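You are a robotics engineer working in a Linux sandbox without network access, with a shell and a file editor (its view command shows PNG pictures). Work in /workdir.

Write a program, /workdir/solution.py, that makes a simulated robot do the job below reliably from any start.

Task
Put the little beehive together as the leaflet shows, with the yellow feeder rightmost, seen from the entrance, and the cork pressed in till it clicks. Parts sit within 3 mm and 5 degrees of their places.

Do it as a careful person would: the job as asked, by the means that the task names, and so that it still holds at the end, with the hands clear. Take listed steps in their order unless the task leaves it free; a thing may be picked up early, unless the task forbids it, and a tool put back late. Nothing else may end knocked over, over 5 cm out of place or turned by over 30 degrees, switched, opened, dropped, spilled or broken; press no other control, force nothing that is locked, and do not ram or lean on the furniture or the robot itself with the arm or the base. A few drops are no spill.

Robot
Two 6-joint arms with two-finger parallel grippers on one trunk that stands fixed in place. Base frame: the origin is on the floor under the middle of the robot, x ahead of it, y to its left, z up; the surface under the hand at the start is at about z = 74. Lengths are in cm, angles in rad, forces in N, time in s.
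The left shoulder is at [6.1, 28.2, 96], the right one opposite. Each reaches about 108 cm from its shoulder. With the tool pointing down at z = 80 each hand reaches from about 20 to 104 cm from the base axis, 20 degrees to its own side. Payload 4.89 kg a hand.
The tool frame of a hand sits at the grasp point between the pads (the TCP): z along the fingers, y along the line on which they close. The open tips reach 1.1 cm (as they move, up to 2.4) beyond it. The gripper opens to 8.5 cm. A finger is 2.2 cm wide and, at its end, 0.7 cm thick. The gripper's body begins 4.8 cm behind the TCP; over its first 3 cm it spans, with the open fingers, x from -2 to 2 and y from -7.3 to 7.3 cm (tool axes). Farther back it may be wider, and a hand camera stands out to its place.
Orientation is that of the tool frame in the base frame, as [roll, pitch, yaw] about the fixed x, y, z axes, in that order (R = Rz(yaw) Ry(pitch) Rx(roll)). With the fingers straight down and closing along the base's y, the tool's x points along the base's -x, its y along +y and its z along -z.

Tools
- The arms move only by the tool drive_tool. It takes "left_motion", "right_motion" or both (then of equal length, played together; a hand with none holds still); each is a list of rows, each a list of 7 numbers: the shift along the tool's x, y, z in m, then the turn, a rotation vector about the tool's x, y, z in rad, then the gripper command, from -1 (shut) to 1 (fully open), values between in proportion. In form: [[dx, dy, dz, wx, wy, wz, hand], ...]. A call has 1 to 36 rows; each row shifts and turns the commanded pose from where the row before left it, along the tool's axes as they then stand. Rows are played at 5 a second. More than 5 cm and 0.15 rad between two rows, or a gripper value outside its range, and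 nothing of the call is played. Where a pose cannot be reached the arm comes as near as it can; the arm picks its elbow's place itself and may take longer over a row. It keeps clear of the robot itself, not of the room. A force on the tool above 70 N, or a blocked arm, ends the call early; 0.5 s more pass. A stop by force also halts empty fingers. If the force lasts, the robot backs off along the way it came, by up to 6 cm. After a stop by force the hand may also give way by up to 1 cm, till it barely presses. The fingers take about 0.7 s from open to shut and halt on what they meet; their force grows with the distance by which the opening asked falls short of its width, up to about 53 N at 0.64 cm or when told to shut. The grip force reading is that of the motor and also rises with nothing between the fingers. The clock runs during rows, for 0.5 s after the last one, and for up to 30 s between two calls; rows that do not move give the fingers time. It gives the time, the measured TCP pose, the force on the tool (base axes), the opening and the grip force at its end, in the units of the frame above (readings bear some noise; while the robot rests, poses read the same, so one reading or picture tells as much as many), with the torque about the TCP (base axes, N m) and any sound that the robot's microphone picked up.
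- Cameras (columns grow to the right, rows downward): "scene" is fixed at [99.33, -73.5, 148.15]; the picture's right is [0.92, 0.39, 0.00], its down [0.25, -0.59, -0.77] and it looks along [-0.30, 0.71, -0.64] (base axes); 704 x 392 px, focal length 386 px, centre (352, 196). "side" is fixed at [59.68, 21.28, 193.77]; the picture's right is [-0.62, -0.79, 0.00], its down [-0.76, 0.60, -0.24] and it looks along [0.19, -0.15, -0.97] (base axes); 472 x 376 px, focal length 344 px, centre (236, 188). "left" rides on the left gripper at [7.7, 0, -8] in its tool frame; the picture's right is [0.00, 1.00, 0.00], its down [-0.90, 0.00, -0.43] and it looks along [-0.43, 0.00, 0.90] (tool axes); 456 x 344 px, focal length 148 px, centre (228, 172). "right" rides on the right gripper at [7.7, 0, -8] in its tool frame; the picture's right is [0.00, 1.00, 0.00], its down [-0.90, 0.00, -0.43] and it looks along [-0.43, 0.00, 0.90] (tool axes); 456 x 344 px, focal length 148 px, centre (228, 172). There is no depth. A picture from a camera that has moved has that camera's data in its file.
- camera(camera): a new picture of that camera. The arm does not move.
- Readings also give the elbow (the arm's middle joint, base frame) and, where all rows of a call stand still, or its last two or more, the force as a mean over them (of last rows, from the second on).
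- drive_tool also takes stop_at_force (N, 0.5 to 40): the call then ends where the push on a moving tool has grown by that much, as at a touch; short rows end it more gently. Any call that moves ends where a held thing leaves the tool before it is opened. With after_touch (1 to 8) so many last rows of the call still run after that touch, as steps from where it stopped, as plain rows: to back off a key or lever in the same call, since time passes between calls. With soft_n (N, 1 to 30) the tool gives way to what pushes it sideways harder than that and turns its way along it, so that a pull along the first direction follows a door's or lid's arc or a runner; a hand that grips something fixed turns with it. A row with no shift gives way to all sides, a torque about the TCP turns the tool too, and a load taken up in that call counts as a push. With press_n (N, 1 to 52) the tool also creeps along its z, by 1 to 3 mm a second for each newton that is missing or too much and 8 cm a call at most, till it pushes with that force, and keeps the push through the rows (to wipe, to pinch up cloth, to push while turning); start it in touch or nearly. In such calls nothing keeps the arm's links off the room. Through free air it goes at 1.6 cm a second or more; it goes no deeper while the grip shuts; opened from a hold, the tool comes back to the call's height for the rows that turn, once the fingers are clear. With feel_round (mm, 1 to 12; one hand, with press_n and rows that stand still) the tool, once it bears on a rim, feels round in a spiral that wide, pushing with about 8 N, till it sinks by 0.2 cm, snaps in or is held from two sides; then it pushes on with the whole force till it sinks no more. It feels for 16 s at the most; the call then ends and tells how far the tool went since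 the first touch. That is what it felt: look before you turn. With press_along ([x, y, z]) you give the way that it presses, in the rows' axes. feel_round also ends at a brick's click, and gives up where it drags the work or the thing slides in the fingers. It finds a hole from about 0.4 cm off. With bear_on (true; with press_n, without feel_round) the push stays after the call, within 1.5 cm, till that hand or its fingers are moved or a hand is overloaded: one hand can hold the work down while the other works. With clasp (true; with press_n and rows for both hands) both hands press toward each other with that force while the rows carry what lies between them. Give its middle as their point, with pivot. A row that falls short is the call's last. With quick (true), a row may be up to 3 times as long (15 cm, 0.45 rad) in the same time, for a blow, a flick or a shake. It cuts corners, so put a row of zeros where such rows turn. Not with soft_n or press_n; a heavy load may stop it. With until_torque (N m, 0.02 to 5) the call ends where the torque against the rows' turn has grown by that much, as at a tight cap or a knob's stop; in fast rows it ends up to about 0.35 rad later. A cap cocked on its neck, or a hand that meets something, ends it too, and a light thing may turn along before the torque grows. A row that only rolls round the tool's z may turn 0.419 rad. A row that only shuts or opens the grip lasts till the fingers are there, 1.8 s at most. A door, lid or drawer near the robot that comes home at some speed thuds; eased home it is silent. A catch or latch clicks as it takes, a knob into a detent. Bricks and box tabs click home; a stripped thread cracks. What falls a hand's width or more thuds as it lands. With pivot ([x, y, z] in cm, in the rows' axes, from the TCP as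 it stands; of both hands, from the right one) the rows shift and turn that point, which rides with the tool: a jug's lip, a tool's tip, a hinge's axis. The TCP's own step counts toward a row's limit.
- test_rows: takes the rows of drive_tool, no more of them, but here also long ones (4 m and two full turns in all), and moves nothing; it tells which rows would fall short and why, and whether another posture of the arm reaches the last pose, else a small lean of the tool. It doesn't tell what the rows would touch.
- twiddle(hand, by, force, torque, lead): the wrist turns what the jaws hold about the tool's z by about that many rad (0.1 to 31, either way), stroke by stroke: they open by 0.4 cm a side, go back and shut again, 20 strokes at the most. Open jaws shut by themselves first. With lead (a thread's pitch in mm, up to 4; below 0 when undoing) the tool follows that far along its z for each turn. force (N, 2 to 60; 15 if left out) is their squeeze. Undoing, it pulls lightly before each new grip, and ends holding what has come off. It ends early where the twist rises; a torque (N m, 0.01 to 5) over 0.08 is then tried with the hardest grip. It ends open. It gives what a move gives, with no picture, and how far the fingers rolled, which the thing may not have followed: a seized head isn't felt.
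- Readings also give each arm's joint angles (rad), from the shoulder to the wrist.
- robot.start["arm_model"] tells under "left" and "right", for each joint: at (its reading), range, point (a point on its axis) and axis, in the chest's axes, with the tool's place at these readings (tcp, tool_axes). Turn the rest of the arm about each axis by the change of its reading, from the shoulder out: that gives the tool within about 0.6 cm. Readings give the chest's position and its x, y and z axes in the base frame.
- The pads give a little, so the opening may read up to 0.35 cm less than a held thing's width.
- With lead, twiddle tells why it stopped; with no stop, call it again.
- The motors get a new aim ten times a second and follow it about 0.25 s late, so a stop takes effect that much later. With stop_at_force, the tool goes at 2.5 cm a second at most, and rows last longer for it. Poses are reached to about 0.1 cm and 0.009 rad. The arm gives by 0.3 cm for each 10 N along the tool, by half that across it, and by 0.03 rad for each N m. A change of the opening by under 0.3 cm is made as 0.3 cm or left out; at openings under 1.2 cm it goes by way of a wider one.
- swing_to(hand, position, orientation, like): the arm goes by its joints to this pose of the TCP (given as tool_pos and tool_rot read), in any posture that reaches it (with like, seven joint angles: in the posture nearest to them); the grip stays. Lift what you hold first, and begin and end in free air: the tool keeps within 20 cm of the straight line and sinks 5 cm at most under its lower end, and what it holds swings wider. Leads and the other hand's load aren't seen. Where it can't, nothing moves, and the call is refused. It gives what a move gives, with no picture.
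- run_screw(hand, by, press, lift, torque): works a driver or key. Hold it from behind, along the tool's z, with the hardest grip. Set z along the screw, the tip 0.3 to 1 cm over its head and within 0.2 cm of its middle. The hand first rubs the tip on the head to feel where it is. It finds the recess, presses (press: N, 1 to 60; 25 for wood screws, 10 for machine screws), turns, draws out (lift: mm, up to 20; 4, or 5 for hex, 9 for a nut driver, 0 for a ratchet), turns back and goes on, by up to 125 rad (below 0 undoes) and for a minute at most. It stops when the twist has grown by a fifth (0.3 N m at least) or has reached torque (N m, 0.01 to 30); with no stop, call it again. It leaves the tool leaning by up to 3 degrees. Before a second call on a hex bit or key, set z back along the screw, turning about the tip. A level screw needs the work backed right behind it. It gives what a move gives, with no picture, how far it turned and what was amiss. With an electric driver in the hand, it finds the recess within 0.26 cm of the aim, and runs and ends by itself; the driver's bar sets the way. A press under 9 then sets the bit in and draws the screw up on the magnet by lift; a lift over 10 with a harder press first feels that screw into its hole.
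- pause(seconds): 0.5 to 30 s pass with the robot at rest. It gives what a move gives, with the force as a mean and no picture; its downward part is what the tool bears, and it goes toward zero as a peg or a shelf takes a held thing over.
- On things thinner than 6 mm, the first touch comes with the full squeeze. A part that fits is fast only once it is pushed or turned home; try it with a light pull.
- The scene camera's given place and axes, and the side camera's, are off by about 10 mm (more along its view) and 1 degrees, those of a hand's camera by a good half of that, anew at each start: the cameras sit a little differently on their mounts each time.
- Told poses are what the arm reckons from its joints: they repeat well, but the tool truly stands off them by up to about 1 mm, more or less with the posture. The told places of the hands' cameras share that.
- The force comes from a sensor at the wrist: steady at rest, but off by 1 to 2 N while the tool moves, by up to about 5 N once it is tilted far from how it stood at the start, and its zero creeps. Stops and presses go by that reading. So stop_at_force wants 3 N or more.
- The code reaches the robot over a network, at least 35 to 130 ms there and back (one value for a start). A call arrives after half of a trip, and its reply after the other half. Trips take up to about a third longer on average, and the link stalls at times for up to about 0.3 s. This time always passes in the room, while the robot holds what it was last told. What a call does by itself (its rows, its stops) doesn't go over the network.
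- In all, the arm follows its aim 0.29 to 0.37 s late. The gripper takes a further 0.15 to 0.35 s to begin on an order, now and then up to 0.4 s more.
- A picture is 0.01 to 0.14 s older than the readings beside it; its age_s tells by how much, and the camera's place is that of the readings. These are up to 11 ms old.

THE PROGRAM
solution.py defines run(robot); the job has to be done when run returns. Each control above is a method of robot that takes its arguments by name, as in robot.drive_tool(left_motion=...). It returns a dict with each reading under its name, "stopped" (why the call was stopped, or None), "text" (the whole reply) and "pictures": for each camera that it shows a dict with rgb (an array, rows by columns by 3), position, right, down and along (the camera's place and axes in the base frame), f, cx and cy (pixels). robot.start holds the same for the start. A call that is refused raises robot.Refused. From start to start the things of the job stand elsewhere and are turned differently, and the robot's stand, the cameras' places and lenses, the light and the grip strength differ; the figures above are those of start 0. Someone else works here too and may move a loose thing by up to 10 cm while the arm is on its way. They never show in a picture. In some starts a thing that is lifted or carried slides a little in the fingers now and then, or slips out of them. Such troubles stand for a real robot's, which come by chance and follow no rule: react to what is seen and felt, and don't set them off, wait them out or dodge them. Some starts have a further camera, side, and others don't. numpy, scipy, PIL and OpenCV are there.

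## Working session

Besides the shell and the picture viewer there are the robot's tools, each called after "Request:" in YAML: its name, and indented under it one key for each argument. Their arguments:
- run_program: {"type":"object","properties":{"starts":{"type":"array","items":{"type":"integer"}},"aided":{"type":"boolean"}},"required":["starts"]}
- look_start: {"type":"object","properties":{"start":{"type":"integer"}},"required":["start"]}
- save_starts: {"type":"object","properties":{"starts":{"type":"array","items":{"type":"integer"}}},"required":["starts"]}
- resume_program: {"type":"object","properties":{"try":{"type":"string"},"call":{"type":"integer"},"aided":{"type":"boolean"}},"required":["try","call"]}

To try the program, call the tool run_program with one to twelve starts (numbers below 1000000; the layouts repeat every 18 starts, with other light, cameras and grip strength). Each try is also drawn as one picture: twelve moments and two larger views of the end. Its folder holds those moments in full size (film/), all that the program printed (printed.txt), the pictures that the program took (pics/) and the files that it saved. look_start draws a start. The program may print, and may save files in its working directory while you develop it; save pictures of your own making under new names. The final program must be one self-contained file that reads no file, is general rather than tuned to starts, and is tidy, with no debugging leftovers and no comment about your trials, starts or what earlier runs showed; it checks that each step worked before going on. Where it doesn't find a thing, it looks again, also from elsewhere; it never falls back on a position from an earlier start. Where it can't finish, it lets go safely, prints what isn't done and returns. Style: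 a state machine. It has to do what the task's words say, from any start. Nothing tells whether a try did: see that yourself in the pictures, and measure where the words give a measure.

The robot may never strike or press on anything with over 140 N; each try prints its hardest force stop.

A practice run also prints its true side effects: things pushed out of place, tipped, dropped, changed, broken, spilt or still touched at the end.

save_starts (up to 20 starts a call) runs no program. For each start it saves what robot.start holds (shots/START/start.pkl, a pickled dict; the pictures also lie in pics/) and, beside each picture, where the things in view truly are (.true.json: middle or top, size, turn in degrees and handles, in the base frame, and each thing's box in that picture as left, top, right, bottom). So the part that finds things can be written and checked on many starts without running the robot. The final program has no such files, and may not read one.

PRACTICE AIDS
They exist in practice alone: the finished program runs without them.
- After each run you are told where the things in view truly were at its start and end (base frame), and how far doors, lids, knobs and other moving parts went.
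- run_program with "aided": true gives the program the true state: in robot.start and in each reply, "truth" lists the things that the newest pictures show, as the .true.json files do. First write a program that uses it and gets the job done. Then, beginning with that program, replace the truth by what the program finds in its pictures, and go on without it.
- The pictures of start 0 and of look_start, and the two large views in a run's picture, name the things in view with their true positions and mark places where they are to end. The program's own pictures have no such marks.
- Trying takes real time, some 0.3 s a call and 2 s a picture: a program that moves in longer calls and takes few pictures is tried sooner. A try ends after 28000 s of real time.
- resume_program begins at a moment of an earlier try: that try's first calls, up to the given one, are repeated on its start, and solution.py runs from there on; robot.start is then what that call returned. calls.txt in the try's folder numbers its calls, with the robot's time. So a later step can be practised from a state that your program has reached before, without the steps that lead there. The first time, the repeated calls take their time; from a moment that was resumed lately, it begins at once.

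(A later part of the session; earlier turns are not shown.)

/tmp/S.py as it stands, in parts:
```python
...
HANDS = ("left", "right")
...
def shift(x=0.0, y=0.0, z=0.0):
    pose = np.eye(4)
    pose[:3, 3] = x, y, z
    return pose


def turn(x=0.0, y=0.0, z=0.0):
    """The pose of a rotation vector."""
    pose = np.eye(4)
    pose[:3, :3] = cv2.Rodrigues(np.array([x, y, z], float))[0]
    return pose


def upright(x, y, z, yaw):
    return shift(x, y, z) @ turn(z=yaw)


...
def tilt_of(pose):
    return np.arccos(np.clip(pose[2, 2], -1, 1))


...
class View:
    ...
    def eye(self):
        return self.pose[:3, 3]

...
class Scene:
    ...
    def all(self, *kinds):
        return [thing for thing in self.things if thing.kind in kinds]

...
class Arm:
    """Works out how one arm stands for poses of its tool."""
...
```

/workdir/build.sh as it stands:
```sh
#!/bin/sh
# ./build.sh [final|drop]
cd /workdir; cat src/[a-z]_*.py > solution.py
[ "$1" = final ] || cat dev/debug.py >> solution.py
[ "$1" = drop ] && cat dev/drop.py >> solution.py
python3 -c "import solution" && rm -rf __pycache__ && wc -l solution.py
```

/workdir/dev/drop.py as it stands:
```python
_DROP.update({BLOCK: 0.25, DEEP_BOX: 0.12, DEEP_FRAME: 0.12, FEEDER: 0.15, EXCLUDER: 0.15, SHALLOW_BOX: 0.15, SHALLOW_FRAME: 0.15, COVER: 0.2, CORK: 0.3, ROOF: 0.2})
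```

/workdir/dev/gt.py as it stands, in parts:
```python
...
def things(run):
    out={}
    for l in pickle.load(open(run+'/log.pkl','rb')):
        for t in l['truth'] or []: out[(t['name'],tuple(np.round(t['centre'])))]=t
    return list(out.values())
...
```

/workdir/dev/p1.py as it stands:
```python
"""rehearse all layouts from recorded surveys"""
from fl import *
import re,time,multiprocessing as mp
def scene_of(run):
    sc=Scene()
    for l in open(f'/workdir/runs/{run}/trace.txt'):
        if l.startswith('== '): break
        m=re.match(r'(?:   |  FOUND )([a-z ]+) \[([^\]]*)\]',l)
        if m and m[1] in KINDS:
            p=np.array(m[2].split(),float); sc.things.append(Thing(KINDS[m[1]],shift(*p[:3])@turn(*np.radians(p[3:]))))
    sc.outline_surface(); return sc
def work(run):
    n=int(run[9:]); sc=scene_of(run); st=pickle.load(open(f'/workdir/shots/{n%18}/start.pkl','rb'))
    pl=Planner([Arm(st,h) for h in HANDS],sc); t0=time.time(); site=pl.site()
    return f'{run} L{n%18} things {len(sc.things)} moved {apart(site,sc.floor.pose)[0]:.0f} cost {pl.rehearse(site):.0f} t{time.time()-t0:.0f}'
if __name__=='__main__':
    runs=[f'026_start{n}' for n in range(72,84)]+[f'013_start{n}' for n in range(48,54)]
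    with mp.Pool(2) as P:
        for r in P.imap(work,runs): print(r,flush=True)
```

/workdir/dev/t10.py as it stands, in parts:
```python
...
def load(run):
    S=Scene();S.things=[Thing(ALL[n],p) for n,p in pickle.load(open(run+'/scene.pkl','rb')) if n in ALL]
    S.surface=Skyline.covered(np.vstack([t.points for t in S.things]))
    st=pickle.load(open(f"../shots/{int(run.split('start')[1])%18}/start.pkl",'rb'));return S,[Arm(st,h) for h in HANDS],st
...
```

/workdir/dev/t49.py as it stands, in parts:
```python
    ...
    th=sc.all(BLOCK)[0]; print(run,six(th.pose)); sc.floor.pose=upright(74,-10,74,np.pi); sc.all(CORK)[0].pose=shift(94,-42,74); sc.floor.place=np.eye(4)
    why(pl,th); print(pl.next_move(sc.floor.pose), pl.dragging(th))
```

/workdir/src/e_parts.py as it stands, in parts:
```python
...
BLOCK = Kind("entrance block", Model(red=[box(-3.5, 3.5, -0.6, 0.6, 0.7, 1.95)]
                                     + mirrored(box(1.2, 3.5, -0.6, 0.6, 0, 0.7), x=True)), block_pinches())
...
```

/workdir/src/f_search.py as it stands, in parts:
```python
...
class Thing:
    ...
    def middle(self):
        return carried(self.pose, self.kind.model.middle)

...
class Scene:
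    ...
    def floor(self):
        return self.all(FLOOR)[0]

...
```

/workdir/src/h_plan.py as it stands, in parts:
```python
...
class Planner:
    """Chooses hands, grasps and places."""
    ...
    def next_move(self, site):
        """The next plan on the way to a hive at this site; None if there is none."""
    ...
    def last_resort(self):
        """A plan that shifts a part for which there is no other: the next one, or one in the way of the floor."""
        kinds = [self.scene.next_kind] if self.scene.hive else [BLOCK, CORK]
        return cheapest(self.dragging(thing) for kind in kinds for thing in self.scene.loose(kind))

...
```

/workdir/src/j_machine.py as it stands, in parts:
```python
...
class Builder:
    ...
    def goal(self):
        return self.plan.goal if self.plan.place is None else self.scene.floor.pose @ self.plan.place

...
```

```bash
cd /workdir/dev && export OMP_NUM_THREADS=1 OPENBLAS_NUM_THREADS=1 && python3 t49.py; cat > t52.py <<'E'
from t49 import *
run='029_start105'
sc=scene_of(run); sc.things=sc.things[:18]; st=pickle.load(open(f'/workdir/shots/105/start.pkl','rb')); pl=Planner([Arm(st,h) for h in HANDS],sc)
sc.floor.pose=upright(80,0,74,-np.pi/2); sc.floor.place=np.eye(4); th=sc.all(BLOCK)[0]
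for v in ([95.79,31.96,74.88,51.48,-99.04,-89.99],[96.32,-0.9,74.59,17.26,-118.94,-119.56]):
    th.pose=shift(*v[:3])@turn(*np.radians(v[3:])); pl.awkward=[]
    for i in range(5):
        t=time.time(); p=pl.next_move(sc.floor.pose) or pl.last_resort()
        print(th.middle.round(), '->', p.goal[:3,3].round(), p.goal[2,:3], 'cost %.1f t%.0f'%(p.cost,time.time()-t), p.dragging)
        if p.dragging or tilt_of(p.goal)>TIPPED: pl.awkward.append(th.middle)
        th.pose=p.goal
        if p.place is not None: break
E
python3 t52.py; time python3 p1.py
```

```text
029_start113 [104.32  -3.45  74.    -0.02  -0.06 150.17]
   reach 26 links 14 room 4 [(1, 1.2, 9.0, 53), (1, 1.2, 7.1, 44), (1, 1.2, 6.2, 36), (1, 1.2, 6.2, 36)]
      1 [2.6  0.   0.38] 1.2 cost 5.9 lean 36 slack 1.4 [('entrance block', 0.08)] table -0.15
      1 [2.6  0.   0.38] 1.2 cost 5.9 lean 36 slack 1.4 [('entrance block', 0.08)] table -0.15
      1 [2.6 0.  0.8] 1.2 cost 6.2 lean 36 slack 1.5 [('entrance block', 0.1)] table 0.27
      1 [2.6 0.  0.8] 1.2 cost 6.2 lean 36 slack 1.5 [('entrance block', 0.1)] table 0.27
      1 [2.6  0.   0.38] 1.2 cost 6.7 lean 44 slack 1.8 [('entrance block', 0.08)] table -0.15
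      1 [2.6  0.   0.38] 1.2 cost 6.7 lean 44 slack 1.8 [('inner cover', -0.63), ('entrance block', 0.08)] table -0.15
Plan(thing=Thing(kind=Kind(name='entrance block', model=<S.Model object at 0x7f99f7493890>, pinches=[Pinch(tips=array([[ 0.  , -1.  ,  0.  , -2.6 ],
       [ 1.  ,  0.  ,  0.  ,  0.  ],
       [ 0.  ,  0.  ,  1.  ,  0.38],
       [ 0.  ,  0.  ,  0.  ,  1.  ]]), width=1.2, openings=(3.0, 2.0), drawback=1.3, leans=(np.float64(-0.8726646259971648), np.float64(-0.6981317007977318), np.float64(-0.5235987755982988), np.float64(-0.3490658503988659), np.float64(-0.17453292519943295), np.float64(0.0), np.float64(0.17453292519943295), np.float64(0.3490658503988659), np.float64(0.5235987755982988), np.float64(0.6981317007977318), np.float64(0.8726646259971648))), Pinch(tips=array([[ 0.  , -1.  ,  0.  ,  2.6 ],
       [ 1.  ,  0.  ,  0.  ,  0.  ],
       [ 0.  ,  0.  ,  1.  ,  0.38],
       [ 0.  ,  0.  ,  0.  ,  1.  ]]), width=1.2, openings=(3.0, 2.0), drawback=1.3, leans=(np.float64(-0.8726646259971648), np.float64(-0.6981317007977318), np.float64(-0.5235987755982988), np.float64(-0.3490658503988659), np.float64(-0.17453292519943295), np.float64(0.0), np.float64(0.17453292519943295), np.float64(0.3490658503988659), np.float64(0.5235987755982988), np.float64(0.6981317007977318), np.float64(0.8726646259971648))), Pinch(tips=array([[ 0.  , -1.  ,  0.  ,  0.  ],
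       [ 1.  ,  0.  ,  0.  ,  0.  ],
       [ 0.  ,  0.  ,  1.  ,  0.75],
       [ 0.  ,  0.  ,  0.  ,  1.  ]]), width=1.2, openings=(3.0, 2.0), drawback=0.0, leans=(np.float64(-0.8726646259971648), np.float64(-0.6981317007977318), np.float64(-0.5235987755982988), np.float64(-0.3490658503988659), np.float64(-0.17453292519943295), np.float64(0.0), np.float64(0.17453292519943295), np.float64(0.3490658503988659), np.float64(0.5235987755982988), np.float64(0.6981317007977318), np.float64(0.8726646259971648))), Pinch(tips=array([[ 0. , -1. ,  0. , -2.6],
       [ 1. ,  0. ,  0. ,  0. ],
       [ 0. ,  0. ,  1. ,  0.8],
       [ 0. ,  0. ,  0. ,  1. ]]), width=1.2, openings=(3.0, 2.0), drawback=1.7000000000000002, leans=(np.float64(-0.8726646259971648), np.float64(-0.6981317007977318), np.float64(-0.5235987755982988), np.float64(-0.3490658503988659), np.float64(-0.17453292519943295), np.float64(0.0), np.float64(0.17453292519943295), np.float64(0.3490658503988659), np.float64(0.5235987755982988), np.float64(0.6981317007977318), np.float64(0.8726646259971648))), Pinch(tips=array([[ 0. , -1. ,  0. ,  2.6],
       [ 1. ,  0. ,  0. ,  0. ],
       [ 0. ,  0. ,  1. ,  0.8],
       [ 0. ,  0. ,  0. ,  1. ]]), width=1.2, openings=(3.0, 2.0), drawback=1.7000000000000002, leans=(np.float64(-0.8726646259971648), np.float64(-0.6981317007977318), np.float64(-0.5235987755982988), np.float64(-0.3490658503988659), np.float64(-0.17453292519943295), np.float64(0.0), np.float64(0.17453292519943295), np.float64(0.3490658503988659), np.float64(0.5235987755982988), np.float64(0.6981317007977318), np.float64(0.8726646259971648))), Pinch(tips=array([[ 1.  ,  0.  ,  0.  ,  0.  ],
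       [ 0.  ,  1.  ,  0.  , -0.35],
       [ 0.  ,  0.  ,  1.  ,  0.15],
       [ 0.  ,  0.  ,  0.  ,  1.  ]]), width=7.0, openings=(8.4,), drawback=2.0, leans=(-0.7853981633974483, 0.7853981633974483)), Pinch(tips=array([[ 1.  ,  0.  ,  0.  ,  0.  ],
       [ 0.  , -1.  , -0.  ,  0.35],
       [ 0.  ,  0.  , -1.  ,  1.8 ],
       [ 0.  ,  0.  ,  0.  ,  1.  ]]), width=7.0, openings=(8.4,), drawback=2.0, leans=(-0.7853981633974483, 0.7853981633974483)), Pinch(tips=array([[1.  , 0.  , 0.  , 0.  ],
       [0.  , 1.  , 0.  , 0.35],
       [0.  , 0.  , 1.  , 0.15],
       [0.  , 0.  , 0.  , 1.  ]]), width=7.0, openings=(8.4,), drawback=2.0, leans=(-0.7853981633974483, 0.7853981633974483)), Pinch(tips=array([[ 1.  ,  0.  ,  0.  ,  0.  ],
       [ 0.  , -1.  , -0.  , -0.35],
       [ 0.  ,  0.  , -1.  ,  1.8 ],
       [ 0.  ,  0.  ,  0.  ,  1.  ]]), width=7.0, openings=(8.4,), drawback=2.0, leans=(-0.7853981633974483, 0.7853981633974483)), Pinch(tips=array([[ 0.  ,  1.  ,  0.  , -2.6 ],
       [-0.  ,  0.  , -1.  ,  0.45],
       [-1.  ,  0.  ,  0.  ,  0.97],
       [ 0.  ,  0.  ,  0.  ,  1.  ]]), width=1.95, openings=(3.55, 2.75), drawback=3.0, leans=(-0.35, 0, 0.35)), Pinch(tips=array([[ 0.  ,  1.  ,  0.  , -2.6 ],
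       [-0.  ,  0.  , -1.  ,  0.1 ],
       [-1.  ,  0.  ,  0.  ,  0.97],
       [ 0.  ,  0.  ,  0.  ,  1.  ]]), width=1.95, openings=(3.55, 2.75), drawback=3.0, leans=(-0.35, 0, 0.35)), Pinch(tips=array([[ 0.  , -1.  ,  0.  , -2.6 ],
       [ 0.  ,  0.  ,  1.  , -0.45],
       [-1.  ,  0.  ,  0.  ,  0.97],
       [ 0.  ,  0.  ,  0.  ,  1.  ]]), width=1.95, openings=(3.55, 2.75), drawback=3.0, leans=(-0.35, 0, 0.35)), Pinch(tips=array([[ 0.  , -1.  ,  0.  , -2.6 ],
       [ 0.  ,  0.  ,  1.  , -0.1 ],
       [-1.  ,  0.  ,  0.  ,  0.97],
       [ 0.  ,  0.  ,  0.  ,  1.  ]]), width=1.95, openings=(3.55, 2.75), drawback=3.0, leans=(-0.35, 0, 0.35)), Pinch(tips=array([[ 0.  ,  1.  ,  0.  , -1.2 ],
       [-0.  ,  0.  , -1.  ,  0.45],
       [-1.  ,  0.  ,  0.  ,  0.97],
       [ 0.  ,  0.  ,  0.  ,  1.  ]]), width=1.95, openings=(3.55, 2.75), drawback=3.0, leans=(-0.35, 0, 0.35)), Pinch(tips=array([[ 0.  ,  1.  ,  0.  , -1.2 ],
       [-0.  ,  0.  , -1.  ,  0.1 ],
       [-1.  ,  0.  ,  0.  ,  0.97],
       [ 0.  ,  0.  ,  0.  ,  1.  ]]), width=1.95, openings=(3.55, 2.75), drawback=3.0, leans=(-0.35, 0, 0.35)), Pinch(tips=array([[ 0.  , -1.  ,  0.  , -1.2 ],
       [ 0.  ,  0.  ,  1.  , -0.45],
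       [-1.  ,  0.  ,  0.  ,  0.97],
       [ 0.  ,  0.  ,  0.  ,  1.  ]]), width=1.95, openings=(3.55, 2.75), drawback=3.0, leans=(-0.35, 0, 0.35)), Pinch(tips=array([[ 0.  , -1.  ,  0.  , -1.2 ],
       [ 0.  ,  0.  ,  1.  , -0.1 ],
       [-1.  ,  0.  ,  0.  ,  0.97],
       [ 0.  ,  0.  ,  0.  ,  1.  ]]), width=1.95, openings=(3.55, 2.75), drawback=3.0, leans=(-0.35, 0, 0.35)), Pinch(tips=array([[ 0.  ,  1.  ,  0.  ,  1.2 ],
       [-0.  ,  0.  , -1.  ,  0.45],
       [-1.  ,  0.  ,  0.  ,  0.97],
       [ 0.  ,  0.  ,  0.  ,  1.  ]]), width=1.95, openings=(3.55, 2.75), drawback=3.0, leans=(-0.35, 0, 0.35)), Pinch(tips=array([[ 0.  ,  1.  ,  0.  ,  1.2 ],
       [-0.  ,  0.  , -1.  ,  0.1 ],
       [-1.  ,  0.  ,  0.  ,  0.97],
       [ 0.  ,  0.  ,  0.  ,  1.  ]]), width=1.95, openings=(3.55, 2.75), drawback=3.0, leans=(-0.35, 0, 0.35)), Pinch(tips=array([[ 0.  , -1.  ,  0.  ,  1.2 ],
       [ 0.  ,  0.  ,  1.  , -0.45],
       [-1.  ,  0.  ,  0.  ,  0.97],
       [ 0.  ,  0.  ,  0.  ,  1.  ]]), width=1.95, openings=(3.55, 2.75), drawback=3.0, leans=(-0.35, 0, 0.35)), Pinch(tips=array([[ 0.  , -1.  ,  0.  ,  1.2 ],
       [ 0.  ,  0.  ,  1.  , -0.1 ],
       [-1.  ,  0.  ,  0.  ,  0.97],
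       [ 0.  ,  0.  ,  0.  ,  1.  ]]), width=1.95, openings=(3.55, 2.75), drawback=3.0, leans=(-0.35, 0, 0.35)), Pinch(tips=array([[ 0.  ,  1.  ,  0.  ,  2.6 ],
       [-0.  ,  0.  , -1.  ,  0.45],
       [-1.  ,  0.  ,  0.  ,  0.97],
       [ 0.  ,  0.  ,  0.  ,  1.  ]]), width=1.95, openings=(3.55, 2.75), drawback=3.0, leans=(-0.35, 0, 0.35)), Pinch(tips=array([[ 0.  ,  1.  ,  0.  ,  2.6 ],
       [-0.  ,  0.  , -1.  ,  0.1 ],
       [-1.  ,  0.  ,  0.  ,  0.97],
       [ 0.  ,  0.  ,  0.  ,  1.  ]]), width=1.95, openings=(3.55, 2.75), drawback=3.0, leans=(-0.35, 0, 0.35)), Pinch(tips=array([[ 0.  , -1.  ,  0.  ,  2.6 ],
       [ 0.  ,  0.  ,  1.  , -0.45],
       [-1.  ,  0.  ,  0.  ,  0.97],
       [ 0.  ,  0.  ,  0.  ,  1.  ]]), width=1.95, openings=(3.55, 2.75), drawback=3.0, leans=(-0.35, 0, 0.35)), Pinch(tips=array([[ 0.  , -1.  ,  0.  ,  2.6 ],
       [ 0.  ,  0.  ,  1.  , -0.1 ],
       [-1.  ,  0.  ,  0.  ,  0.97],
       [ 0.  ,  0.  ,  0.  ,  1.  ]]), width=1.95, openings=(3.55, 2.75), drawback=3.0, leans=(-0.35, 0, 0.35)), Pinch(tips=array([[ 0.  , -1.  ,  0.  , -2.6 ],
       [-1.  , -0.  , -0.  , -0.  ],
       [ 0.  ,  0.  , -1.  ,  1.57],
       [ 0.  ,  0.  ,  0.  ,  1.  ]]), width=1.2, openings=(2.8, 2.0), drawback=3.0, leans=(-0.35, 0, 0.35)), Pinch(tips=array([[ 0.  , -1.  ,  0.  ,  2.6 ],
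       [-1.  , -0.  , -0.  , -0.  ],
       [ 0.  ,  0.  , -1.  ,  1.57],
       [ 0.  ,  0.  ,  0.  ,  1.  ]]), width=1.2, openings=(2.8, 2.0), drawback=3.0, leans=(-0.35, 0, 0.35))], symmetry=2, levels=(0.0,), loaded=None), pose=array([[ -0.87,  -0.5 ,  -0.  , 104.32],
       [  0.5 ,  -0.87,  -0.  ,  -3.45],
       [ -0.  ,  -0.  ,   1.  ,  74.  ],
       [  0.  ,   0.  ,   0.  ,   1.  ]]), place=None), side=np.int64(1), number=np.int64(107), taking=array([[ 0.87, -0.  , -0.5 ,  3.84],
       [-0.19, -0.93, -0.32,  0.75],
       [-0.46,  0.37, -0.8 ,  3.36],
       [ 0.  ,  0.  ,  0.  ,  1.  ]]), goal=array([[-1. , -0. ,  0. , 74. ],
       [ 0. , -1. ,  0. , -3.6],
       [ 0. ,  0. ,  1. , 75.2],
       [ 0. ,  0. ,  0. ,  1. ]]), opening=3.0, release=3.0, cost=np.float64(6.46906033313029), place=array([[ 1. ,  0. ,  0. ,  0. ],
       [ 0. ,  1. ,  0. , -6.4],
       [ 0. ,  0. ,  1. ,  1.2],
       [ 0. ,  0. ,  0. ,  1. ]]), dragging=False) Plan(thing=Thing(kind=Kind(name='entrance block', model=<S.Model object at 0x7f99f7493890>, pinches=[Pinch(tips=array([[ 0.  , -1.  ,  0.  , -2.6 ],
       [ 1.  ,  0.  ,  0.  ,  0.  ],
       [ 0.  ,  0.  ,  1.  ,  0.38],
       [ 0.  ,  0.  ,  0.  ,  1.  ]]), width=1.2, openings=(3.0, 2.0), drawback=1.3, leans=(np.float64(-0.8726646259971648), np.float64(-0.6981317007977318), np.float64(-0.5235987755982988), np.float64(-0.3490658503988659), np.float64(-0.17453292519943295), np.float64(0.0), np.float64(0.17453292519943295), np.float64(0.3490658503988659), np.float64(0.5235987755982988), np.float64(0.6981317007977318), np.float64(0.8726646259971648))), Pinch(tips=array([[ 0.  , -1.  ,  0.  ,  2.6 ],
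       [ 1.  ,  0.  ,  0.  ,  0.  ],
       [ 0.  ,  0.  ,  1.  ,  0.38],
       [ 0.  ,  0.  ,  0.  ,  1.  ]]), width=1.2, openings=(3.0, 2.0), drawback=1.3, leans=(np.float64(-0.8726646259971648), np.float64(-0.6981317007977318), np.float64(-0.5235987755982988), np.float64(-0.3490658503988659), np.float64(-0.17453292519943295), np.float64(0.0), np.float64(0.17453292519943295), np.float64(0.3490658503988659), np.float64(0.5235987755982988), np.float64(0.6981317007977318), np.float64(0.8726646259971648))), Pinch(tips=array([[ 0.  , -1.  ,  0.  ,  0.  ],
       [ 1.  ,  0.  ,  0.  ,  0.  ],
       [ 0.  ,  0.  ,  1.  ,  0.75],
       [ 0.  ,  0.  ,  0.  ,  1.  ]]), width=1.2, openings=(3.0, 2.0), drawback=0.0, leans=(np.float64(-0.8726646259971648), np.float64(-0.6981317007977318), np.float64(-0.5235987755982988), np.float64(-0.3490658503988659), np.float64(-0.17453292519943295), np.float64(0.0), np.float64(0.17453292519943295), np.float64(0.3490658503988659), np.float64(0.5235987755982988), np.float64(0.6981317007977318), np.float64(0.8726646259971648))), Pinch(tips=array([[ 0. , -1. ,  0. , -2.6],
       [ 1. ,  0. ,  0. ,  0. ],
       [ 0. ,  0. ,  1. ,  0.8],
       [ 0. ,  0. ,  0. ,  1. ]]), width=1.2, openings=(3.0, 2.0), drawback=1.7000000000000002, leans=(np.float64(-0.8726646259971648), np.float64(-0.6981317007977318), np.float64(-0.5235987755982988), np.float64(-0.3490658503988659), np.float64(-0.17453292519943295), np.float64(0.0), np.float64(0.17453292519943295), np.float64(0.3490658503988659), np.float64(0.5235987755982988), np.float64(0.6981317007977318), np.float64(0.8726646259971648))), Pinch(tips=array([[ 0. , -1. ,  0. ,  2.6],
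       [ 1. ,  0. ,  0. ,  0. ],
       [ 0. ,  0. ,  1. ,  0.8],
       [ 0. ,  0. ,  0. ,  1. ]]), width=1.2, openings=(3.0, 2.0), drawback=1.7000000000000002, leans=(np.float64(-0.8726646259971648), np.float64(-0.6981317007977318), np.float64(-0.5235987755982988), np.float64(-0.3490658503988659), np.float64(-0.17453292519943295), np.float64(0.0), np.float64(0.17453292519943295), np.float64(0.3490658503988659), np.float64(0.5235987755982988), np.float64(0.6981317007977318), np.float64(0.8726646259971648))), Pinch(tips=array([[ 1.  ,  0.  ,  0.  ,  0.  ],
       [ 0.  ,  1.  ,  0.  , -0.35],
       [ 0.  ,  0.  ,  1.  ,  0.15],
       [ 0.  ,  0.  ,  0.  ,  1.  ]]), width=7.0, openings=(8.4,), drawback=2.0, leans=(-0.7853981633974483, 0.7853981633974483)), Pinch(tips=array([[ 1.  ,  0.  ,  0.  ,  0.  ],
       [ 0.  , -1.  , -0.  ,  0.35],
       [ 0.  ,  0.  , -1.  ,  1.8 ],
       [ 0.  ,  0.  ,  0.  ,  1.  ]]), width=7.0, openings=(8.4,), drawback=2.0, leans=(-0.7853981633974483, 0.7853981633974483)), Pinch(tips=array([[1.  , 0.  , 0.  , 0.  ],
       [0.  , 1.  , 0.  , 0.35],
       [0.  , 0.  , 1.  , 0.15],
       [0.  , 0.  , 0.  , 1.  ]]), width=7.0, openings=(8.4,), drawback=2.0, leans=(-0.7853981633974483, 0.7853981633974483)), Pinch(tips=array([[ 1.  ,  0.  ,  0.  ,  0.  ],
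       [ 0.  , -1.  , -0.  , -0.35],
       [ 0.  ,  0.  , -1.  ,  1.8 ],
       [ 0.  ,  0.  ,  0.  ,  1.  ]]), width=7.0, openings=(8.4,), drawback=2.0, leans=(-0.7853981633974483, 0.7853981633974483)), Pinch(tips=array([[ 0.  ,  1.  ,  0.  , -2.6 ],
       [-0.  ,  0.  , -1.  ,  0.45],
       [-1.  ,  0.  ,  0.  ,  0.97],
       [ 0.  ,  0.  ,  0.  ,  1.  ]]), width=1.95, openings=(3.55, 2.75), drawback=3.0, leans=(-0.35, 0, 0.35)), Pinch(tips=array([[ 0.  ,  1.  ,  0.  , -2.6 ],
       [-0.  ,  0.  , -1.  ,  0.1 ],
       [-1.  ,  0.  ,  0.  ,  0.97],
       [ 0.  ,  0.  ,  0.  ,  1.  ]]), width=1.95, openings=(3.55, 2.75), drawback=3.0, leans=(-0.35, 0, 0.35)), Pinch(tips=array([[ 0.  , -1.  ,  0.  , -2.6 ],
       [ 0.  ,  0.  ,  1.  , -0.45],
       [-1.  ,  0.  ,  0.  ,  0.97],
       [ 0.  ,  0.  ,  0.  ,  1.  ]]), width=1.95, openings=(3.55, 2.75), drawback=3.0, leans=(-0.35, 0, 0.35)), Pinch(tips=array([[ 0.  , -1.  ,  0.  , -2.6 ],
       [ 0.  ,  0.  ,  1.  , -0.1 ],
       [-1.  ,  0.  ,  0.  ,  0.97],
       [ 0.  ,  0.  ,  0.  ,  1.  ]]), width=1.95, openings=(3.55, 2.75), drawback=3.0, leans=(-0.35, 0, 0.35)), Pinch(tips=array([[ 0.  ,  1.  ,  0.  , -1.2 ],
       [-0.  ,  0.  , -1.  ,  0.45],
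       [-1.  ,  0.  ,  0.  ,  0.97],
       [ 0.  ,  0.  ,  0.  ,  1.  ]]), width=1.95, openings=(3.55, 2.75), drawback=3.0, leans=(-0.35, 0, 0.35)), Pinch(tips=array([[ 0.  ,  1.  ,  0.  , -1.2 ],
       [-0.  ,  0.  , -1.  ,  0.1 ],
       [-1.  ,  0.  ,  0.  ,  0.97],
       [ 0.  ,  0.  ,  0.  ,  1.  ]]), width=1.95, openings=(3.55, 2.75), drawback=3.0, leans=(-0.35, 0, 0.35)), Pinch(tips=array([[ 0.  , -1.  ,  0.  , -1.2 ],
< truncated lines 148-231 >
...,  1.  ]]), width=1.95, openings=(3.55, 2.75), drawback=3.0, leans=(-0.35, 0, 0.35)), Pinch(tips=array([[ 0.  ,  1.  ,  0.  , -2.6 ],
       [-0.  ,  0.  , -1.  ,  0.1 ],
       [-1.  ,  0.  ,  0.  ,  0.97],
       [ 0.  ,  0.  ,  0.  ,  1.  ]]), width=1.95, openings=(3.55, 2.75), drawback=3.0, leans=(-0.35, 0, 0.35)), Pinch(tips=array([[ 0.  , -1.  ,  0.  , -2.6 ],
       [ 0.  ,  0.  ,  1.  , -0.45],
       [-1.  ,  0.  ,  0.  ,  0.97],
       [ 0.  ,  0.  ,  0.  ,  1.  ]]), width=1.95, openings=(3.55, 2.75), drawback=3.0, leans=(-0.35, 0, 0.35)), Pinch(tips=array([[ 0.  , -1.  ,  0.  , -2.6 ],
       [ 0.  ,  0.  ,  1.  , -0.1 ],
       [-1.  ,  0.  ,  0.  ,  0.97],
       [ 0.  ,  0.  ,  0.  ,  1.  ]]), width=1.95, openings=(3.55, 2.75), drawback=3.0, leans=(-0.35, 0, 0.35)), Pinch(tips=array([[ 0.  ,  1.  ,  0.  , -1.2 ],
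       [-0.  ,  0.  , -1.  ,  0.45],
       [-1.  ,  0.  ,  0.  ,  0.97],
       [ 0.  ,  0.  ,  0.  ,  1.  ]]), width=1.95, openings=(3.55, 2.75), drawback=3.0, leans=(-0.35, 0, 0.35)), Pinch(tips=array([[ 0.  ,  1.  ,  0.  , -1.2 ],
       [-0.  ,  0.  , -1.  ,  0.1 ],
       [-1.  ,  0.  ,  0.  ,  0.97],
       [ 0.  ,  0.  ,  0.  ,  1.  ]]), width=1.95, openings=(3.55, 2.75), drawback=3.0, leans=(-0.35, 0, 0.35)), Pinch(tips=array([[ 0.  , -1.  ,  0.  , -1.2 ],
       [ 0.  ,  0.  ,  1.  , -0.45],
       [-1.  ,  0.  ,  0.  ,  0.97],
       [ 0.  ,  0.  ,  0.  ,  1.  ]]), width=1.95, openings=(3.55, 2.75), drawback=3.0, leans=(-0.35, 0, 0.35)), Pinch(tips=array([[ 0.  , -1.  ,  0.  , -1.2 ],
       [ 0.  ,  0.  ,  1.  , -0.1 ],
       [-1.  ,  0.  ,  0.  ,  0.97],
       [ 0.  ,  0.  ,  0.  ,  1.  ]]), width=1.95, openings=(3.55, 2.75), drawback=3.0, leans=(-0.35, 0, 0.35)), Pinch(tips=array([[ 0.  ,  1.  ,  0.  ,  1.2 ],
       [-0.  ,  0.  , -1.  ,  0.45],
       [-1.  ,  0.  ,  0.  ,  0.97],
       [ 0.  ,  0.  ,  0.  ,  1.  ]]), width=1.95, openings=(3.55, 2.75), drawback=3.0, leans=(-0.35, 0, 0.35)), Pinch(tips=array([[ 0.  ,  1.  ,  0.  ,  1.2 ],
       [-0.  ,  0.  , -1.  ,  0.1 ],
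       [-1.  ,  0.  ,  0.  ,  0.97],
       [ 0.  ,  0.  ,  0.  ,  1.  ]]), width=1.95, openings=(3.55, 2.75), drawback=3.0, leans=(-0.35, 0, 0.35)), Pinch(tips=array([[ 0.  , -1.  ,  0.  ,  1.2 ],
       [ 0.  ,  0.  ,  1.  , -0.45],
       [-1.  ,  0.  ,  0.  ,  0.97],
       [ 0.  ,  0.  ,  0.  ,  1.  ]]), width=1.95, openings=(3.55, 2.75), drawback=3.0, leans=(-0.35, 0, 0.35)), Pinch(tips=array([[ 0.  , -1.  ,  0.  ,  1.2 ],
       [ 0.  ,  0.  ,  1.  , -0.1 ],
       [-1.  ,  0.  ,  0.  ,  0.97],
       [ 0.  ,  0.  ,  0.  ,  1.  ]]), width=1.95, openings=(3.55, 2.75), drawback=3.0, leans=(-0.35, 0, 0.35)), Pinch(tips=array([[ 0.  ,  1.  ,  0.  ,  2.6 ],
       [-0.  ,  0.  , -1.  ,  0.45],
       [-1.  ,  0.  ,  0.  ,  0.97],
       [ 0.  ,  0.  ,  0.  ,  1.  ]]), width=1.95, openings=(3.55, 2.75), drawback=3.0, leans=(-0.35, 0, 0.35)), Pinch(tips=array([[ 0.  ,  1.  ,  0.  ,  2.6 ],
       [-0.  ,  0.  , -1.  ,  0.1 ],
       [-1.  ,  0.  ,  0.  ,  0.97],
       [ 0.  ,  0.  ,  0.  ,  1.  ]]), width=1.95, openings=(3.55, 2.75), drawback=3.0, leans=(-0.35, 0, 0.35)), Pinch(tips=array([[ 0.  , -1.  ,  0.  ,  2.6 ],
       [ 0.  ,  0.  ,  1.  , -0.45],
       [-1.  ,  0.  ,  0.  ,  0.97],
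       [ 0.  ,  0.  ,  0.  ,  1.  ]]), width=1.95, openings=(3.55, 2.75), drawback=3.0, leans=(-0.35, 0, 0.35)), Pinch(tips=array([[ 0.  , -1.  ,  0.  ,  2.6 ],
       [ 0.  ,  0.  ,  1.  , -0.1 ],
       [-1.  ,  0.  ,  0.  ,  0.97],
       [ 0.  ,  0.  ,  0.  ,  1.  ]]), width=1.95, openings=(3.55, 2.75), drawback=3.0, leans=(-0.35, 0, 0.35)), Pinch(tips=array([[ 0.  , -1.  ,  0.  , -2.6 ],
       [-1.  , -0.  , -0.  , -0.  ],
       [ 0.  ,  0.  , -1.  ,  1.57],
       [ 0.  ,  0.  ,  0.  ,  1.  ]]), width=1.2, openings=(2.8, 2.0), drawback=3.0, leans=(-0.35, 0, 0.35)), Pinch(tips=array([[ 0.  , -1.  ,  0.  ,  2.6 ],
       [-1.  , -0.  , -0.  , -0.  ],
       [ 0.  ,  0.  , -1.  ,  1.57],
       [ 0.  ,  0.  ,  0.  ,  1.  ]]), width=1.2, openings=(2.8, 2.0), drawback=3.0, leans=(-0.35, 0, 0.35))], symmetry=2, levels=(0.0,), loaded=None), pose=array([[ -0.87,  -0.5 ,  -0.  , 104.17],
       [  0.5 ,  -0.87,  -0.  ,  -3.48],
       [  0.  ,  -0.  ,   1.  ,  74.  ],
       [  0.  ,   0.  ,   0.  ,   1.  ]]), place=None), side=np.int64(1), number=np.int64(107), taking=array([[ 0.87, -0.  , -0.5 ,  3.84],
       [-0.19, -0.93, -0.32,  0.75],
       [-0.46,  0.37, -0.8 ,  3.36],
       [ 0.  ,  0.  ,  0.  ,  1.  ]]), goal=array([[-1. , -0. ,  0. , 74. ],
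       [ 0. , -1. ,  0. , -3.6],
       [ 0. ,  0. ,  1. , 75.2],
       [ 0. ,  0. ,  0. ,  1. ]]), opening=3.0, release=3.0, cost=np.float64(6.395863907710264), place=array([[ 1. ,  0. ,  0. ,  0. ],
       [ 0. ,  1. ,  0. , -6.4],
       [ 0. ,  0. ,  1. ,  1.2],
       [ 0. ,  0. ,  0. ,  1. ]]), dragging=False) Plan(thing=Thing(kind=Kind(name='entrance block', model=<S.Model object at 0x7f99f7493890>, pinches=[Pinch(tips=array([[ 0.  , -1.  ,  0.  , -2.6 ],
       [ 1.  ,  0.  ,  0.  ,  0.  ],
       [ 0.  ,  0.  ,  1.  ,  0.38],
       [ 0.  ,  0.  ,  0.  ,  1.  ]]), width=1.2, openings=(3.0, 2.0), drawback=1.3, leans=(np.float64(-0.8726646259971648), np.float64(-0.6981317007977318), np.float64(-0.5235987755982988), np.float64(-0.3490658503988659), np.float64(-0.17453292519943295), np.float64(0.0), np.float64(0.17453292519943295), np.float64(0.3490658503988659), np.float64(0.5235987755982988), np.float64(0.6981317007977318), np.float64(0.8726646259971648))), Pinch(tips=array([[ 0.  , -1.  ,  0.  ,  2.6 ],
       [ 1.  ,  0.  ,  0.  ,  0.  ],
       [ 0.  ,  0.  ,  1.  ,  0.38],
       [ 0.  ,  0.  ,  0.  ,  1.  ]]), width=1.2, openings=(3.0, 2.0), drawback=1.3, leans=(np.float64(-0.8726646259971648), np.float64(-0.6981317007977318), np.float64(-0.5235987755982988), np.float64(-0.3490658503988659), np.float64(-0.17453292519943295), np.float64(0.0), np.float64(0.17453292519943295), np.float64(0.3490658503988659), np.float64(0.5235987755982988), np.float64(0.6981317007977318), np.float64(0.8726646259971648))), Pinch(tips=array([[ 0.  , -1.  ,  0.  ,  0.  ],
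       [ 1.  ,  0.  ,  0.  ,  0.  ],
       [ 0.  ,  0.  ,  1.  ,  0.75],
       [ 0.  ,  0.  ,  0.  ,  1.  ]]), width=1.2, openings=(3.0, 2.0), drawback=0.0, leans=(np.float64(-0.8726646259971648), np.float64(-0.6981317007977318), np.float64(-0.5235987755982988), np.float64(-0.3490658503988659), np.float64(-0.17453292519943295), np.float64(0.0), np.float64(0.17453292519943295), np.float64(0.3490658503988659), np.float64(0.5235987755982988), np.float64(0.6981317007977318), np.float64(0.8726646259971648))), Pinch(tips=array([[ 0. , -1. ,  0. , -2.6],
       [ 1. ,  0. ,  0. ,  0. ],
       [ 0. ,  0. ,  1. ,  0.8],
       [ 0. ,  0. ,  0. ,  1. ]]), width=1.2, openings=(3.0, 2.0), drawback=1.7000000000000002, leans=(np.float64(-0.8726646259971648), np.float64(-0.6981317007977318), np.float64(-0.5235987755982988), np.float64(-0.3490658503988659), np.float64(-0.17453292519943295), np.float64(0.0), np.float64(0.17453292519943295), np.float64(0.3490658503988659), np.float64(0.5235987755982988), np.float64(0.6981317007977318), np.float64(0.8726646259971648))), Pinch(tips=array([[ 0. , -1. ,  0. ,  2.6],
       [ 1. ,  0. ,  0. ,  0. ],
       [ 0. ,  0. ,  1. ,  0.8],
       [ 0. ,  0. ,  0. ,  1. ]]), width=1.2, openings=(3.0, 2.0), drawback=1.7000000000000002, leans=(np.float64(-0.8726646259971648), np.float64(-0.6981317007977318), np.float64(-0.5235987755982988), np.float64(-0.3490658503988659), np.float64(-0.17453292519943295), np.float64(0.0), np.float64(0.17453292519943295), np.float64(0.3490658503988659), np.float64(0.5235987755982988), np.float64(0.6981317007977318), np.float64(0.8726646259971648))), Pinch(tips=array([[ 1.  ,  0.  ,  0.  ,  0.  ],
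       [ 0.  ,  1.  ,  0.  , -0.35],
       [ 0.  ,  0.  ,  1.  ,  0.15],
       [ 0.  ,  0.  ,  0.  ,  1.  ]]), width=7.0, openings=(8.4,), drawback=2.0, leans=(-0.7853981633974483, 0.7853981633974483)), Pinch(tips=array([[ 1.  ,  0.  ,  0.  ,  0.  ],
       [ 0.  , -1.  , -0.  ,  0.35],
       [ 0.  ,  0.  , -1.  ,  1.8 ],
       [ 0.  ,  0.  ,  0.  ,  1.  ]]), width=7.0, openings=(8.4,), drawback=2.0, leans=(-0.7853981633974483, 0.7853981633974483)), Pinch(tips=array([[1.  , 0.  , 0.  , 0.  ],
       [0.  , 1.  , 0.  , 0.35],
       [0.  , 0.  , 1.  , 0.15],
       [0.  , 0.  , 0.  , 1.  ]]), width=7.0, openings=(8.4,), drawback=2.0, leans=(-0.7853981633974483, 0.7853981633974483)), Pinch(tips=array([[ 1.  ,  0.  ,  0.  ,  0.  ],
       [ 0.  , -1.  , -0.  , -0.35],
       [ 0.  ,  0.  , -1.  ,  1.8 ],
       [ 0.  ,  0.  ,  0.  ,  1.  ]]), width=7.0, openings=(8.4,), drawback=2.0, leans=(-0.7853981633974483, 0.7853981633974483)), Pinch(tips=array([[ 0.  ,  1.  ,  0.  , -2.6 ],
       [-0.  ,  0.  , -1.  ,  0.45],
       [-1.  ,  0.  ,  0.  ,  0.97],
       [ 0.  ,  0.  ,  0.  ,  1.  ]]), width=1.95, openings=(3.55, 2.75), drawback=3.0, leans=(-0.35, 0, 0.35)), Pinch(tips=array([[ 0.  ,  1.  ,  0.  , -2.6 ],
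       [-0.  ,  0.  , -1.  ,  0.1 ],
       [-1.  ,  0.  ,  0.  ,  0.97],
       [ 0.  ,  0.  ,  0.  ,  1.  ]]), width=1.95, openings=(3.55, 2.75), drawback=3.0, leans=(-0.35, 0, 0.35)), Pinch(tips=array([[ 0.  , -1.  ,  0.  , -2.6 ],
       [ 0.  ,  0.  ,  1.  , -0.45],
       [-1.  ,  0.  ,  0.  ,  0.97],
       [ 0.  ,  0.  ,  0.  ,  1.  ]]), width=1.95, openings=(3.55, 2.75), drawback=3.0, leans=(-0.35, 0, 0.35)), Pinch(tips=array([[ 0.  , -1.  ,  0.  , -2.6 ],
       [ 0.  ,  0.  ,  1.  , -0.1 ],
       [-1.  ,  0.  ,  0.  ,  0.97],
       [ 0.  ,  0.  ,  0.  ,  1.  ]]), width=1.95, openings=(3.55, 2.75), drawback=3.0, leans=(-0.35, 0, 0.35)), Pinch(tips=array([[ 0.  ,  1.  ,  0.  , -1.2 ],
       [-0.  ,  0.  , -1.  ,  0.45],
       [-1.  ,  0.  ,  0.  ,  0.97],
       [ 0.  ,  0.  ,  0.  ,  1.  ]]), width=1.95, openings=(3.55, 2.75), drawback=3.0, leans=(-0.35, 0, 0.35)), Pinch(tips=array([[ 0.  ,  1.  ,  0.  , -1.2 ],
       [-0.  ,  0.  , -1.  ,  0.1 ],
       [-1.  ,  0.  ,  0.  ,  0.97],
       [ 0.  ,  0.  ,  0.  ,  1.  ]]), width=1.95, openings=(3.55, 2.75), drawback=3.0, leans=(-0.35, 0, 0.35)), Pinch(tips=array([[ 0.  , -1.  ,  0.  , -1.2 ],
       [ 0.  ,  0.  ,  1.  , -0.45],
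       [-1.  ,  0.  ,  0.  ,  0.97],
       [ 0.  ,  0.  ,  0.  ,  1.  ]]), width=1.95, openings=(3.55, 2.75), drawback=3.0, leans=(-0.35, 0, 0.35)), Pinch(tips=array([[ 0.  , -1.  ,  0.  , -1.2 ],
       [ 0.  ,  0.  ,  1.  , -0.1 ],
       [-1.  ,  0.  ,  0.  ,  0.97],
       [ 0.  ,  0.  ,  0.  ,  1.  ]]), width=1.95, openings=(3.55, 2.75), drawback=3.0, leans=(-0.35, 0, 0.35)), Pinch(tips=array([[ 0.  ,  1.  ,  0.  ,  1.2 ],
       [-0.  ,  0.  , -1.  ,  0.45],
       [-1.  ,  0.  ,  0.  ,  0.97],
       [ 0.  ,  0.  ,  0.  ,  1.  ]]), width=1.95, openings=(3.55, 2.75), drawback=3.0, leans=(-0.35, 0, 0.35)), Pinch(tips=array([[ 0.  ,  1.  ,  0.  ,  1.2 ],
       [-0.  ,  0.  , -1.  ,  0.1 ],
       [-1.  ,  0.  ,  0.  ,  0.97],
       [ 0.  ,  0.  ,  0.  ,  1.  ]]), width=1.95, openings=(3.55, 2.75), drawback=3.0, leans=(-0.35, 0, 0.35)), Pinch(tips=array([[ 0.  , -1.  ,  0.  ,  1.2 ],
       [ 0.  ,  0.  ,  1.  , -0.45],
       [-1.  ,  0.  ,  0.  ,  0.97],
       [ 0.  ,  0.  ,  0.  ,  1.  ]]), width=1.95, openings=(3.55, 2.75), drawback=3.0, leans=(-0.35, 0, 0.35)), Pinch(tips=array([[ 0.  , -1.  ,  0.  ,  1.2 ],
       [ 0.  ,  0.  ,  1.  , -0.1 ],
       [-1.  ,  0.  ,  0.  ,  0.97],
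       [ 0.  ,  0.  ,  0.  ,  1.  ]]), width=1.95, openings=(3.55, 2.75), drawback=3.0, leans=(-0.35, 0, 0.35)), Pinch(tips=array([[ 0.  ,  1.  ,  0.  ,  2.6 ],
       [-0.  ,  0.  , -1.  ,  0.45],
       [-1.  ,  0.  ,  0.  ,  0.97],
       [ 0.  ,  0.  ,  0.  ,  1.  ]]), width=1.95, openings=(3.55, 2.75), drawback=3.0, leans=(-0.35, 0, 0.35)), Pinch(tips=array([[ 0.  ,  1.  ,  0.  ,  2.6 ],
       [-0.  ,  0.  , -1.  ,  0.1 ],
       [-1.  ,  0.  ,  0.  ,  0.97],
       [ 0.  ,  0.  ,  0.  ,  1.  ]]), width=1.95, openings=(3.55, 2.75), drawback=3.0, leans=(-0.35, 0, 0.35)), Pinch(tips=array([[ 0.  , -1.  ,  0.  ,  2.6 ],
       [ 0.  ,  0.  ,  1.  , -0.45],
       [-1.  ,  0.  ,  0.  ,  0.97],
       [ 0.  ,  0.  ,  0.  ,  1.  ]]), width=1.95, openings=(3.55, 2.75), drawback=3.0, leans=(-0.35, 0, 0.35)), Pinch(tips=array([[ 0.  , -1.  ,  0.  ,  2.6 ],
       [ 0.  ,  0.  ,  1.  , -0.1 ],
       [-1.  ,  0.  ,  0.  ,  0.97],
       [ 0.  ,  0.  ,  0.  ,  1.  ]]), width=1.95, openings=(3.55, 2.75), drawback=3.0, leans=(-0.35, 0, 0.35)), Pinch(tips=array([[ 0.  , -1.  ,  0.  , -2.6 ],
       [-1.  , -0.  , -0.  , -0.  ],
       [ 0.  ,  0.  , -1.  ,  1.57],
       [ 0.  ,  0.  ,  0.  ,  1.  ]]), width=1.2, openings=(2.8, 2.0), drawback=3.0, leans=(-0.35, 0, 0.35)), Pinch(tips=array([[ 0.  , -1.  ,  0.  ,  2.6 ],
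       [-1.  , -0.  , -0.  , -0.  ],
       [ 0.  ,  0.  , -1.  ,  1.57],
       [ 0.  ,  0.  ,  0.  ,  1.  ]]), width=1.2, openings=(2.8, 2.0), drawback=3.0, leans=(-0.35, 0, 0.35))], symmetry=2, levels=(0.0,), loaded=None), pose=array([[ -0.87,  -0.5 ,  -0.  , 104.17],
       [  0.5 ,  -0.87,  -0.  ,  -3.48],
       [  0.  ,  -0.  ,   1.  ,  74.  ],
       [  0.  ,   0.  ,   0.  ,   1.  ]]), place=None), side=np.int64(1), number=0, taking=array([[ 0.35,  0.86, -0.36,  0.89],
       [ 0.6 , -0.5 , -0.62,  1.53],
       [-0.72, -0.  , -0.7 ,  3.67],
       [ 0.  ,  0.  ,  0.  ,  1.  ]]), goal=array([[ -0.87,  -0.5 ,  -0.  , 100.01],
       [  0.5 ,  -0.87,  -0.  ,  -5.2 ],
       [  0.  ,  -0.  ,   1.  ,  74.  ],
       [  0.  ,   0.  ,   0.  ,   1.  ]]), opening=0, release=0, cost=np.float64(4.201739371300982), place=None, dragging=True)
[95. 33. 75.] -> [92. 33. 75.] [0. 1. 0.] cost 11.0 t23 False
[92. 34. 75.] -> [90. 31. 75.] [0. 1. 0.] cost 11.0 t22 False
[90. 32. 75.] -> [86. 45. 75.] [0. 1. 0.] cost 11.4 t21 False
[86. 46. 75.] -> [ 92. -14.  74.] [0. 0. 1.] cost 9.7 t4 False
[ 92. -14.  75.] -> [74. -0. 75.] [0. 0. 1.] cost 0.2 t0 False
[96.  0. 75.] -> [94.  5. 75.] [0. 1. 0.] cost 12.8 t22 False
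[94.  6. 75.] -> [88. 46. 74.] [0. 0. 1.] cost 9.5 t9 False
[88. 46. 75.] -> [74. -0. 75.] [0. 0. 1.] cost 0.6 t0 False
026_start72 L0 things 18 moved 12 cost 20 t32
026_start73 L1 things 18 moved 10 cost 18 t33
026_start74 L2 things 18 moved 0 cost 20 t7
026_start75 L3 things 18 moved 0 cost 31 t109
026_start76 L4 things 18 moved 27 cost 26 t208
026_start77 L5 things 18 moved 16 cost 30 t44
026_start78 L6 things 18 moved 5 cost 15 t37
026_start79 L7 things 18 moved 0 cost 42 t69
026_start80 L8 things 18 moved 0 cost 24 t7
026_start81 L9 things 18 moved 0 cost 29 t8
026_start82 L10 things 18 moved 0 cost 22 t8
026_start83 L11 things 18 moved 0 cost 27 t10
013_start48 L12 things 18 moved 0 cost 28 t8
013_start49 L13 things 18 moved 5 cost 21 t102
013_start50 L14 things 18 moved 7 cost 26 t40
013_start51 L15 things 18 moved 7 cost 22 t104
013_start52 L16 things 18 moved 7 cost 22 t33
013_start53 L17 things 18 moved 10 cost 23 t36
real	7m41.154s
user	14m32.557s
sys	0m17.340s
```

```bash
cd /workdir
sed -i 's/print(pl.next_move(sc.floor.pose), pl.dragging(th))/print(bool(pl.next_move(sc.floor.pose)), bool(pl.dragging(th)))/' dev/t49.py; cp -r src /tmp/src_ctx11a; ./build.sh; awk 'length>120' src/*.py | head
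```

```text
2456 solution.py
```

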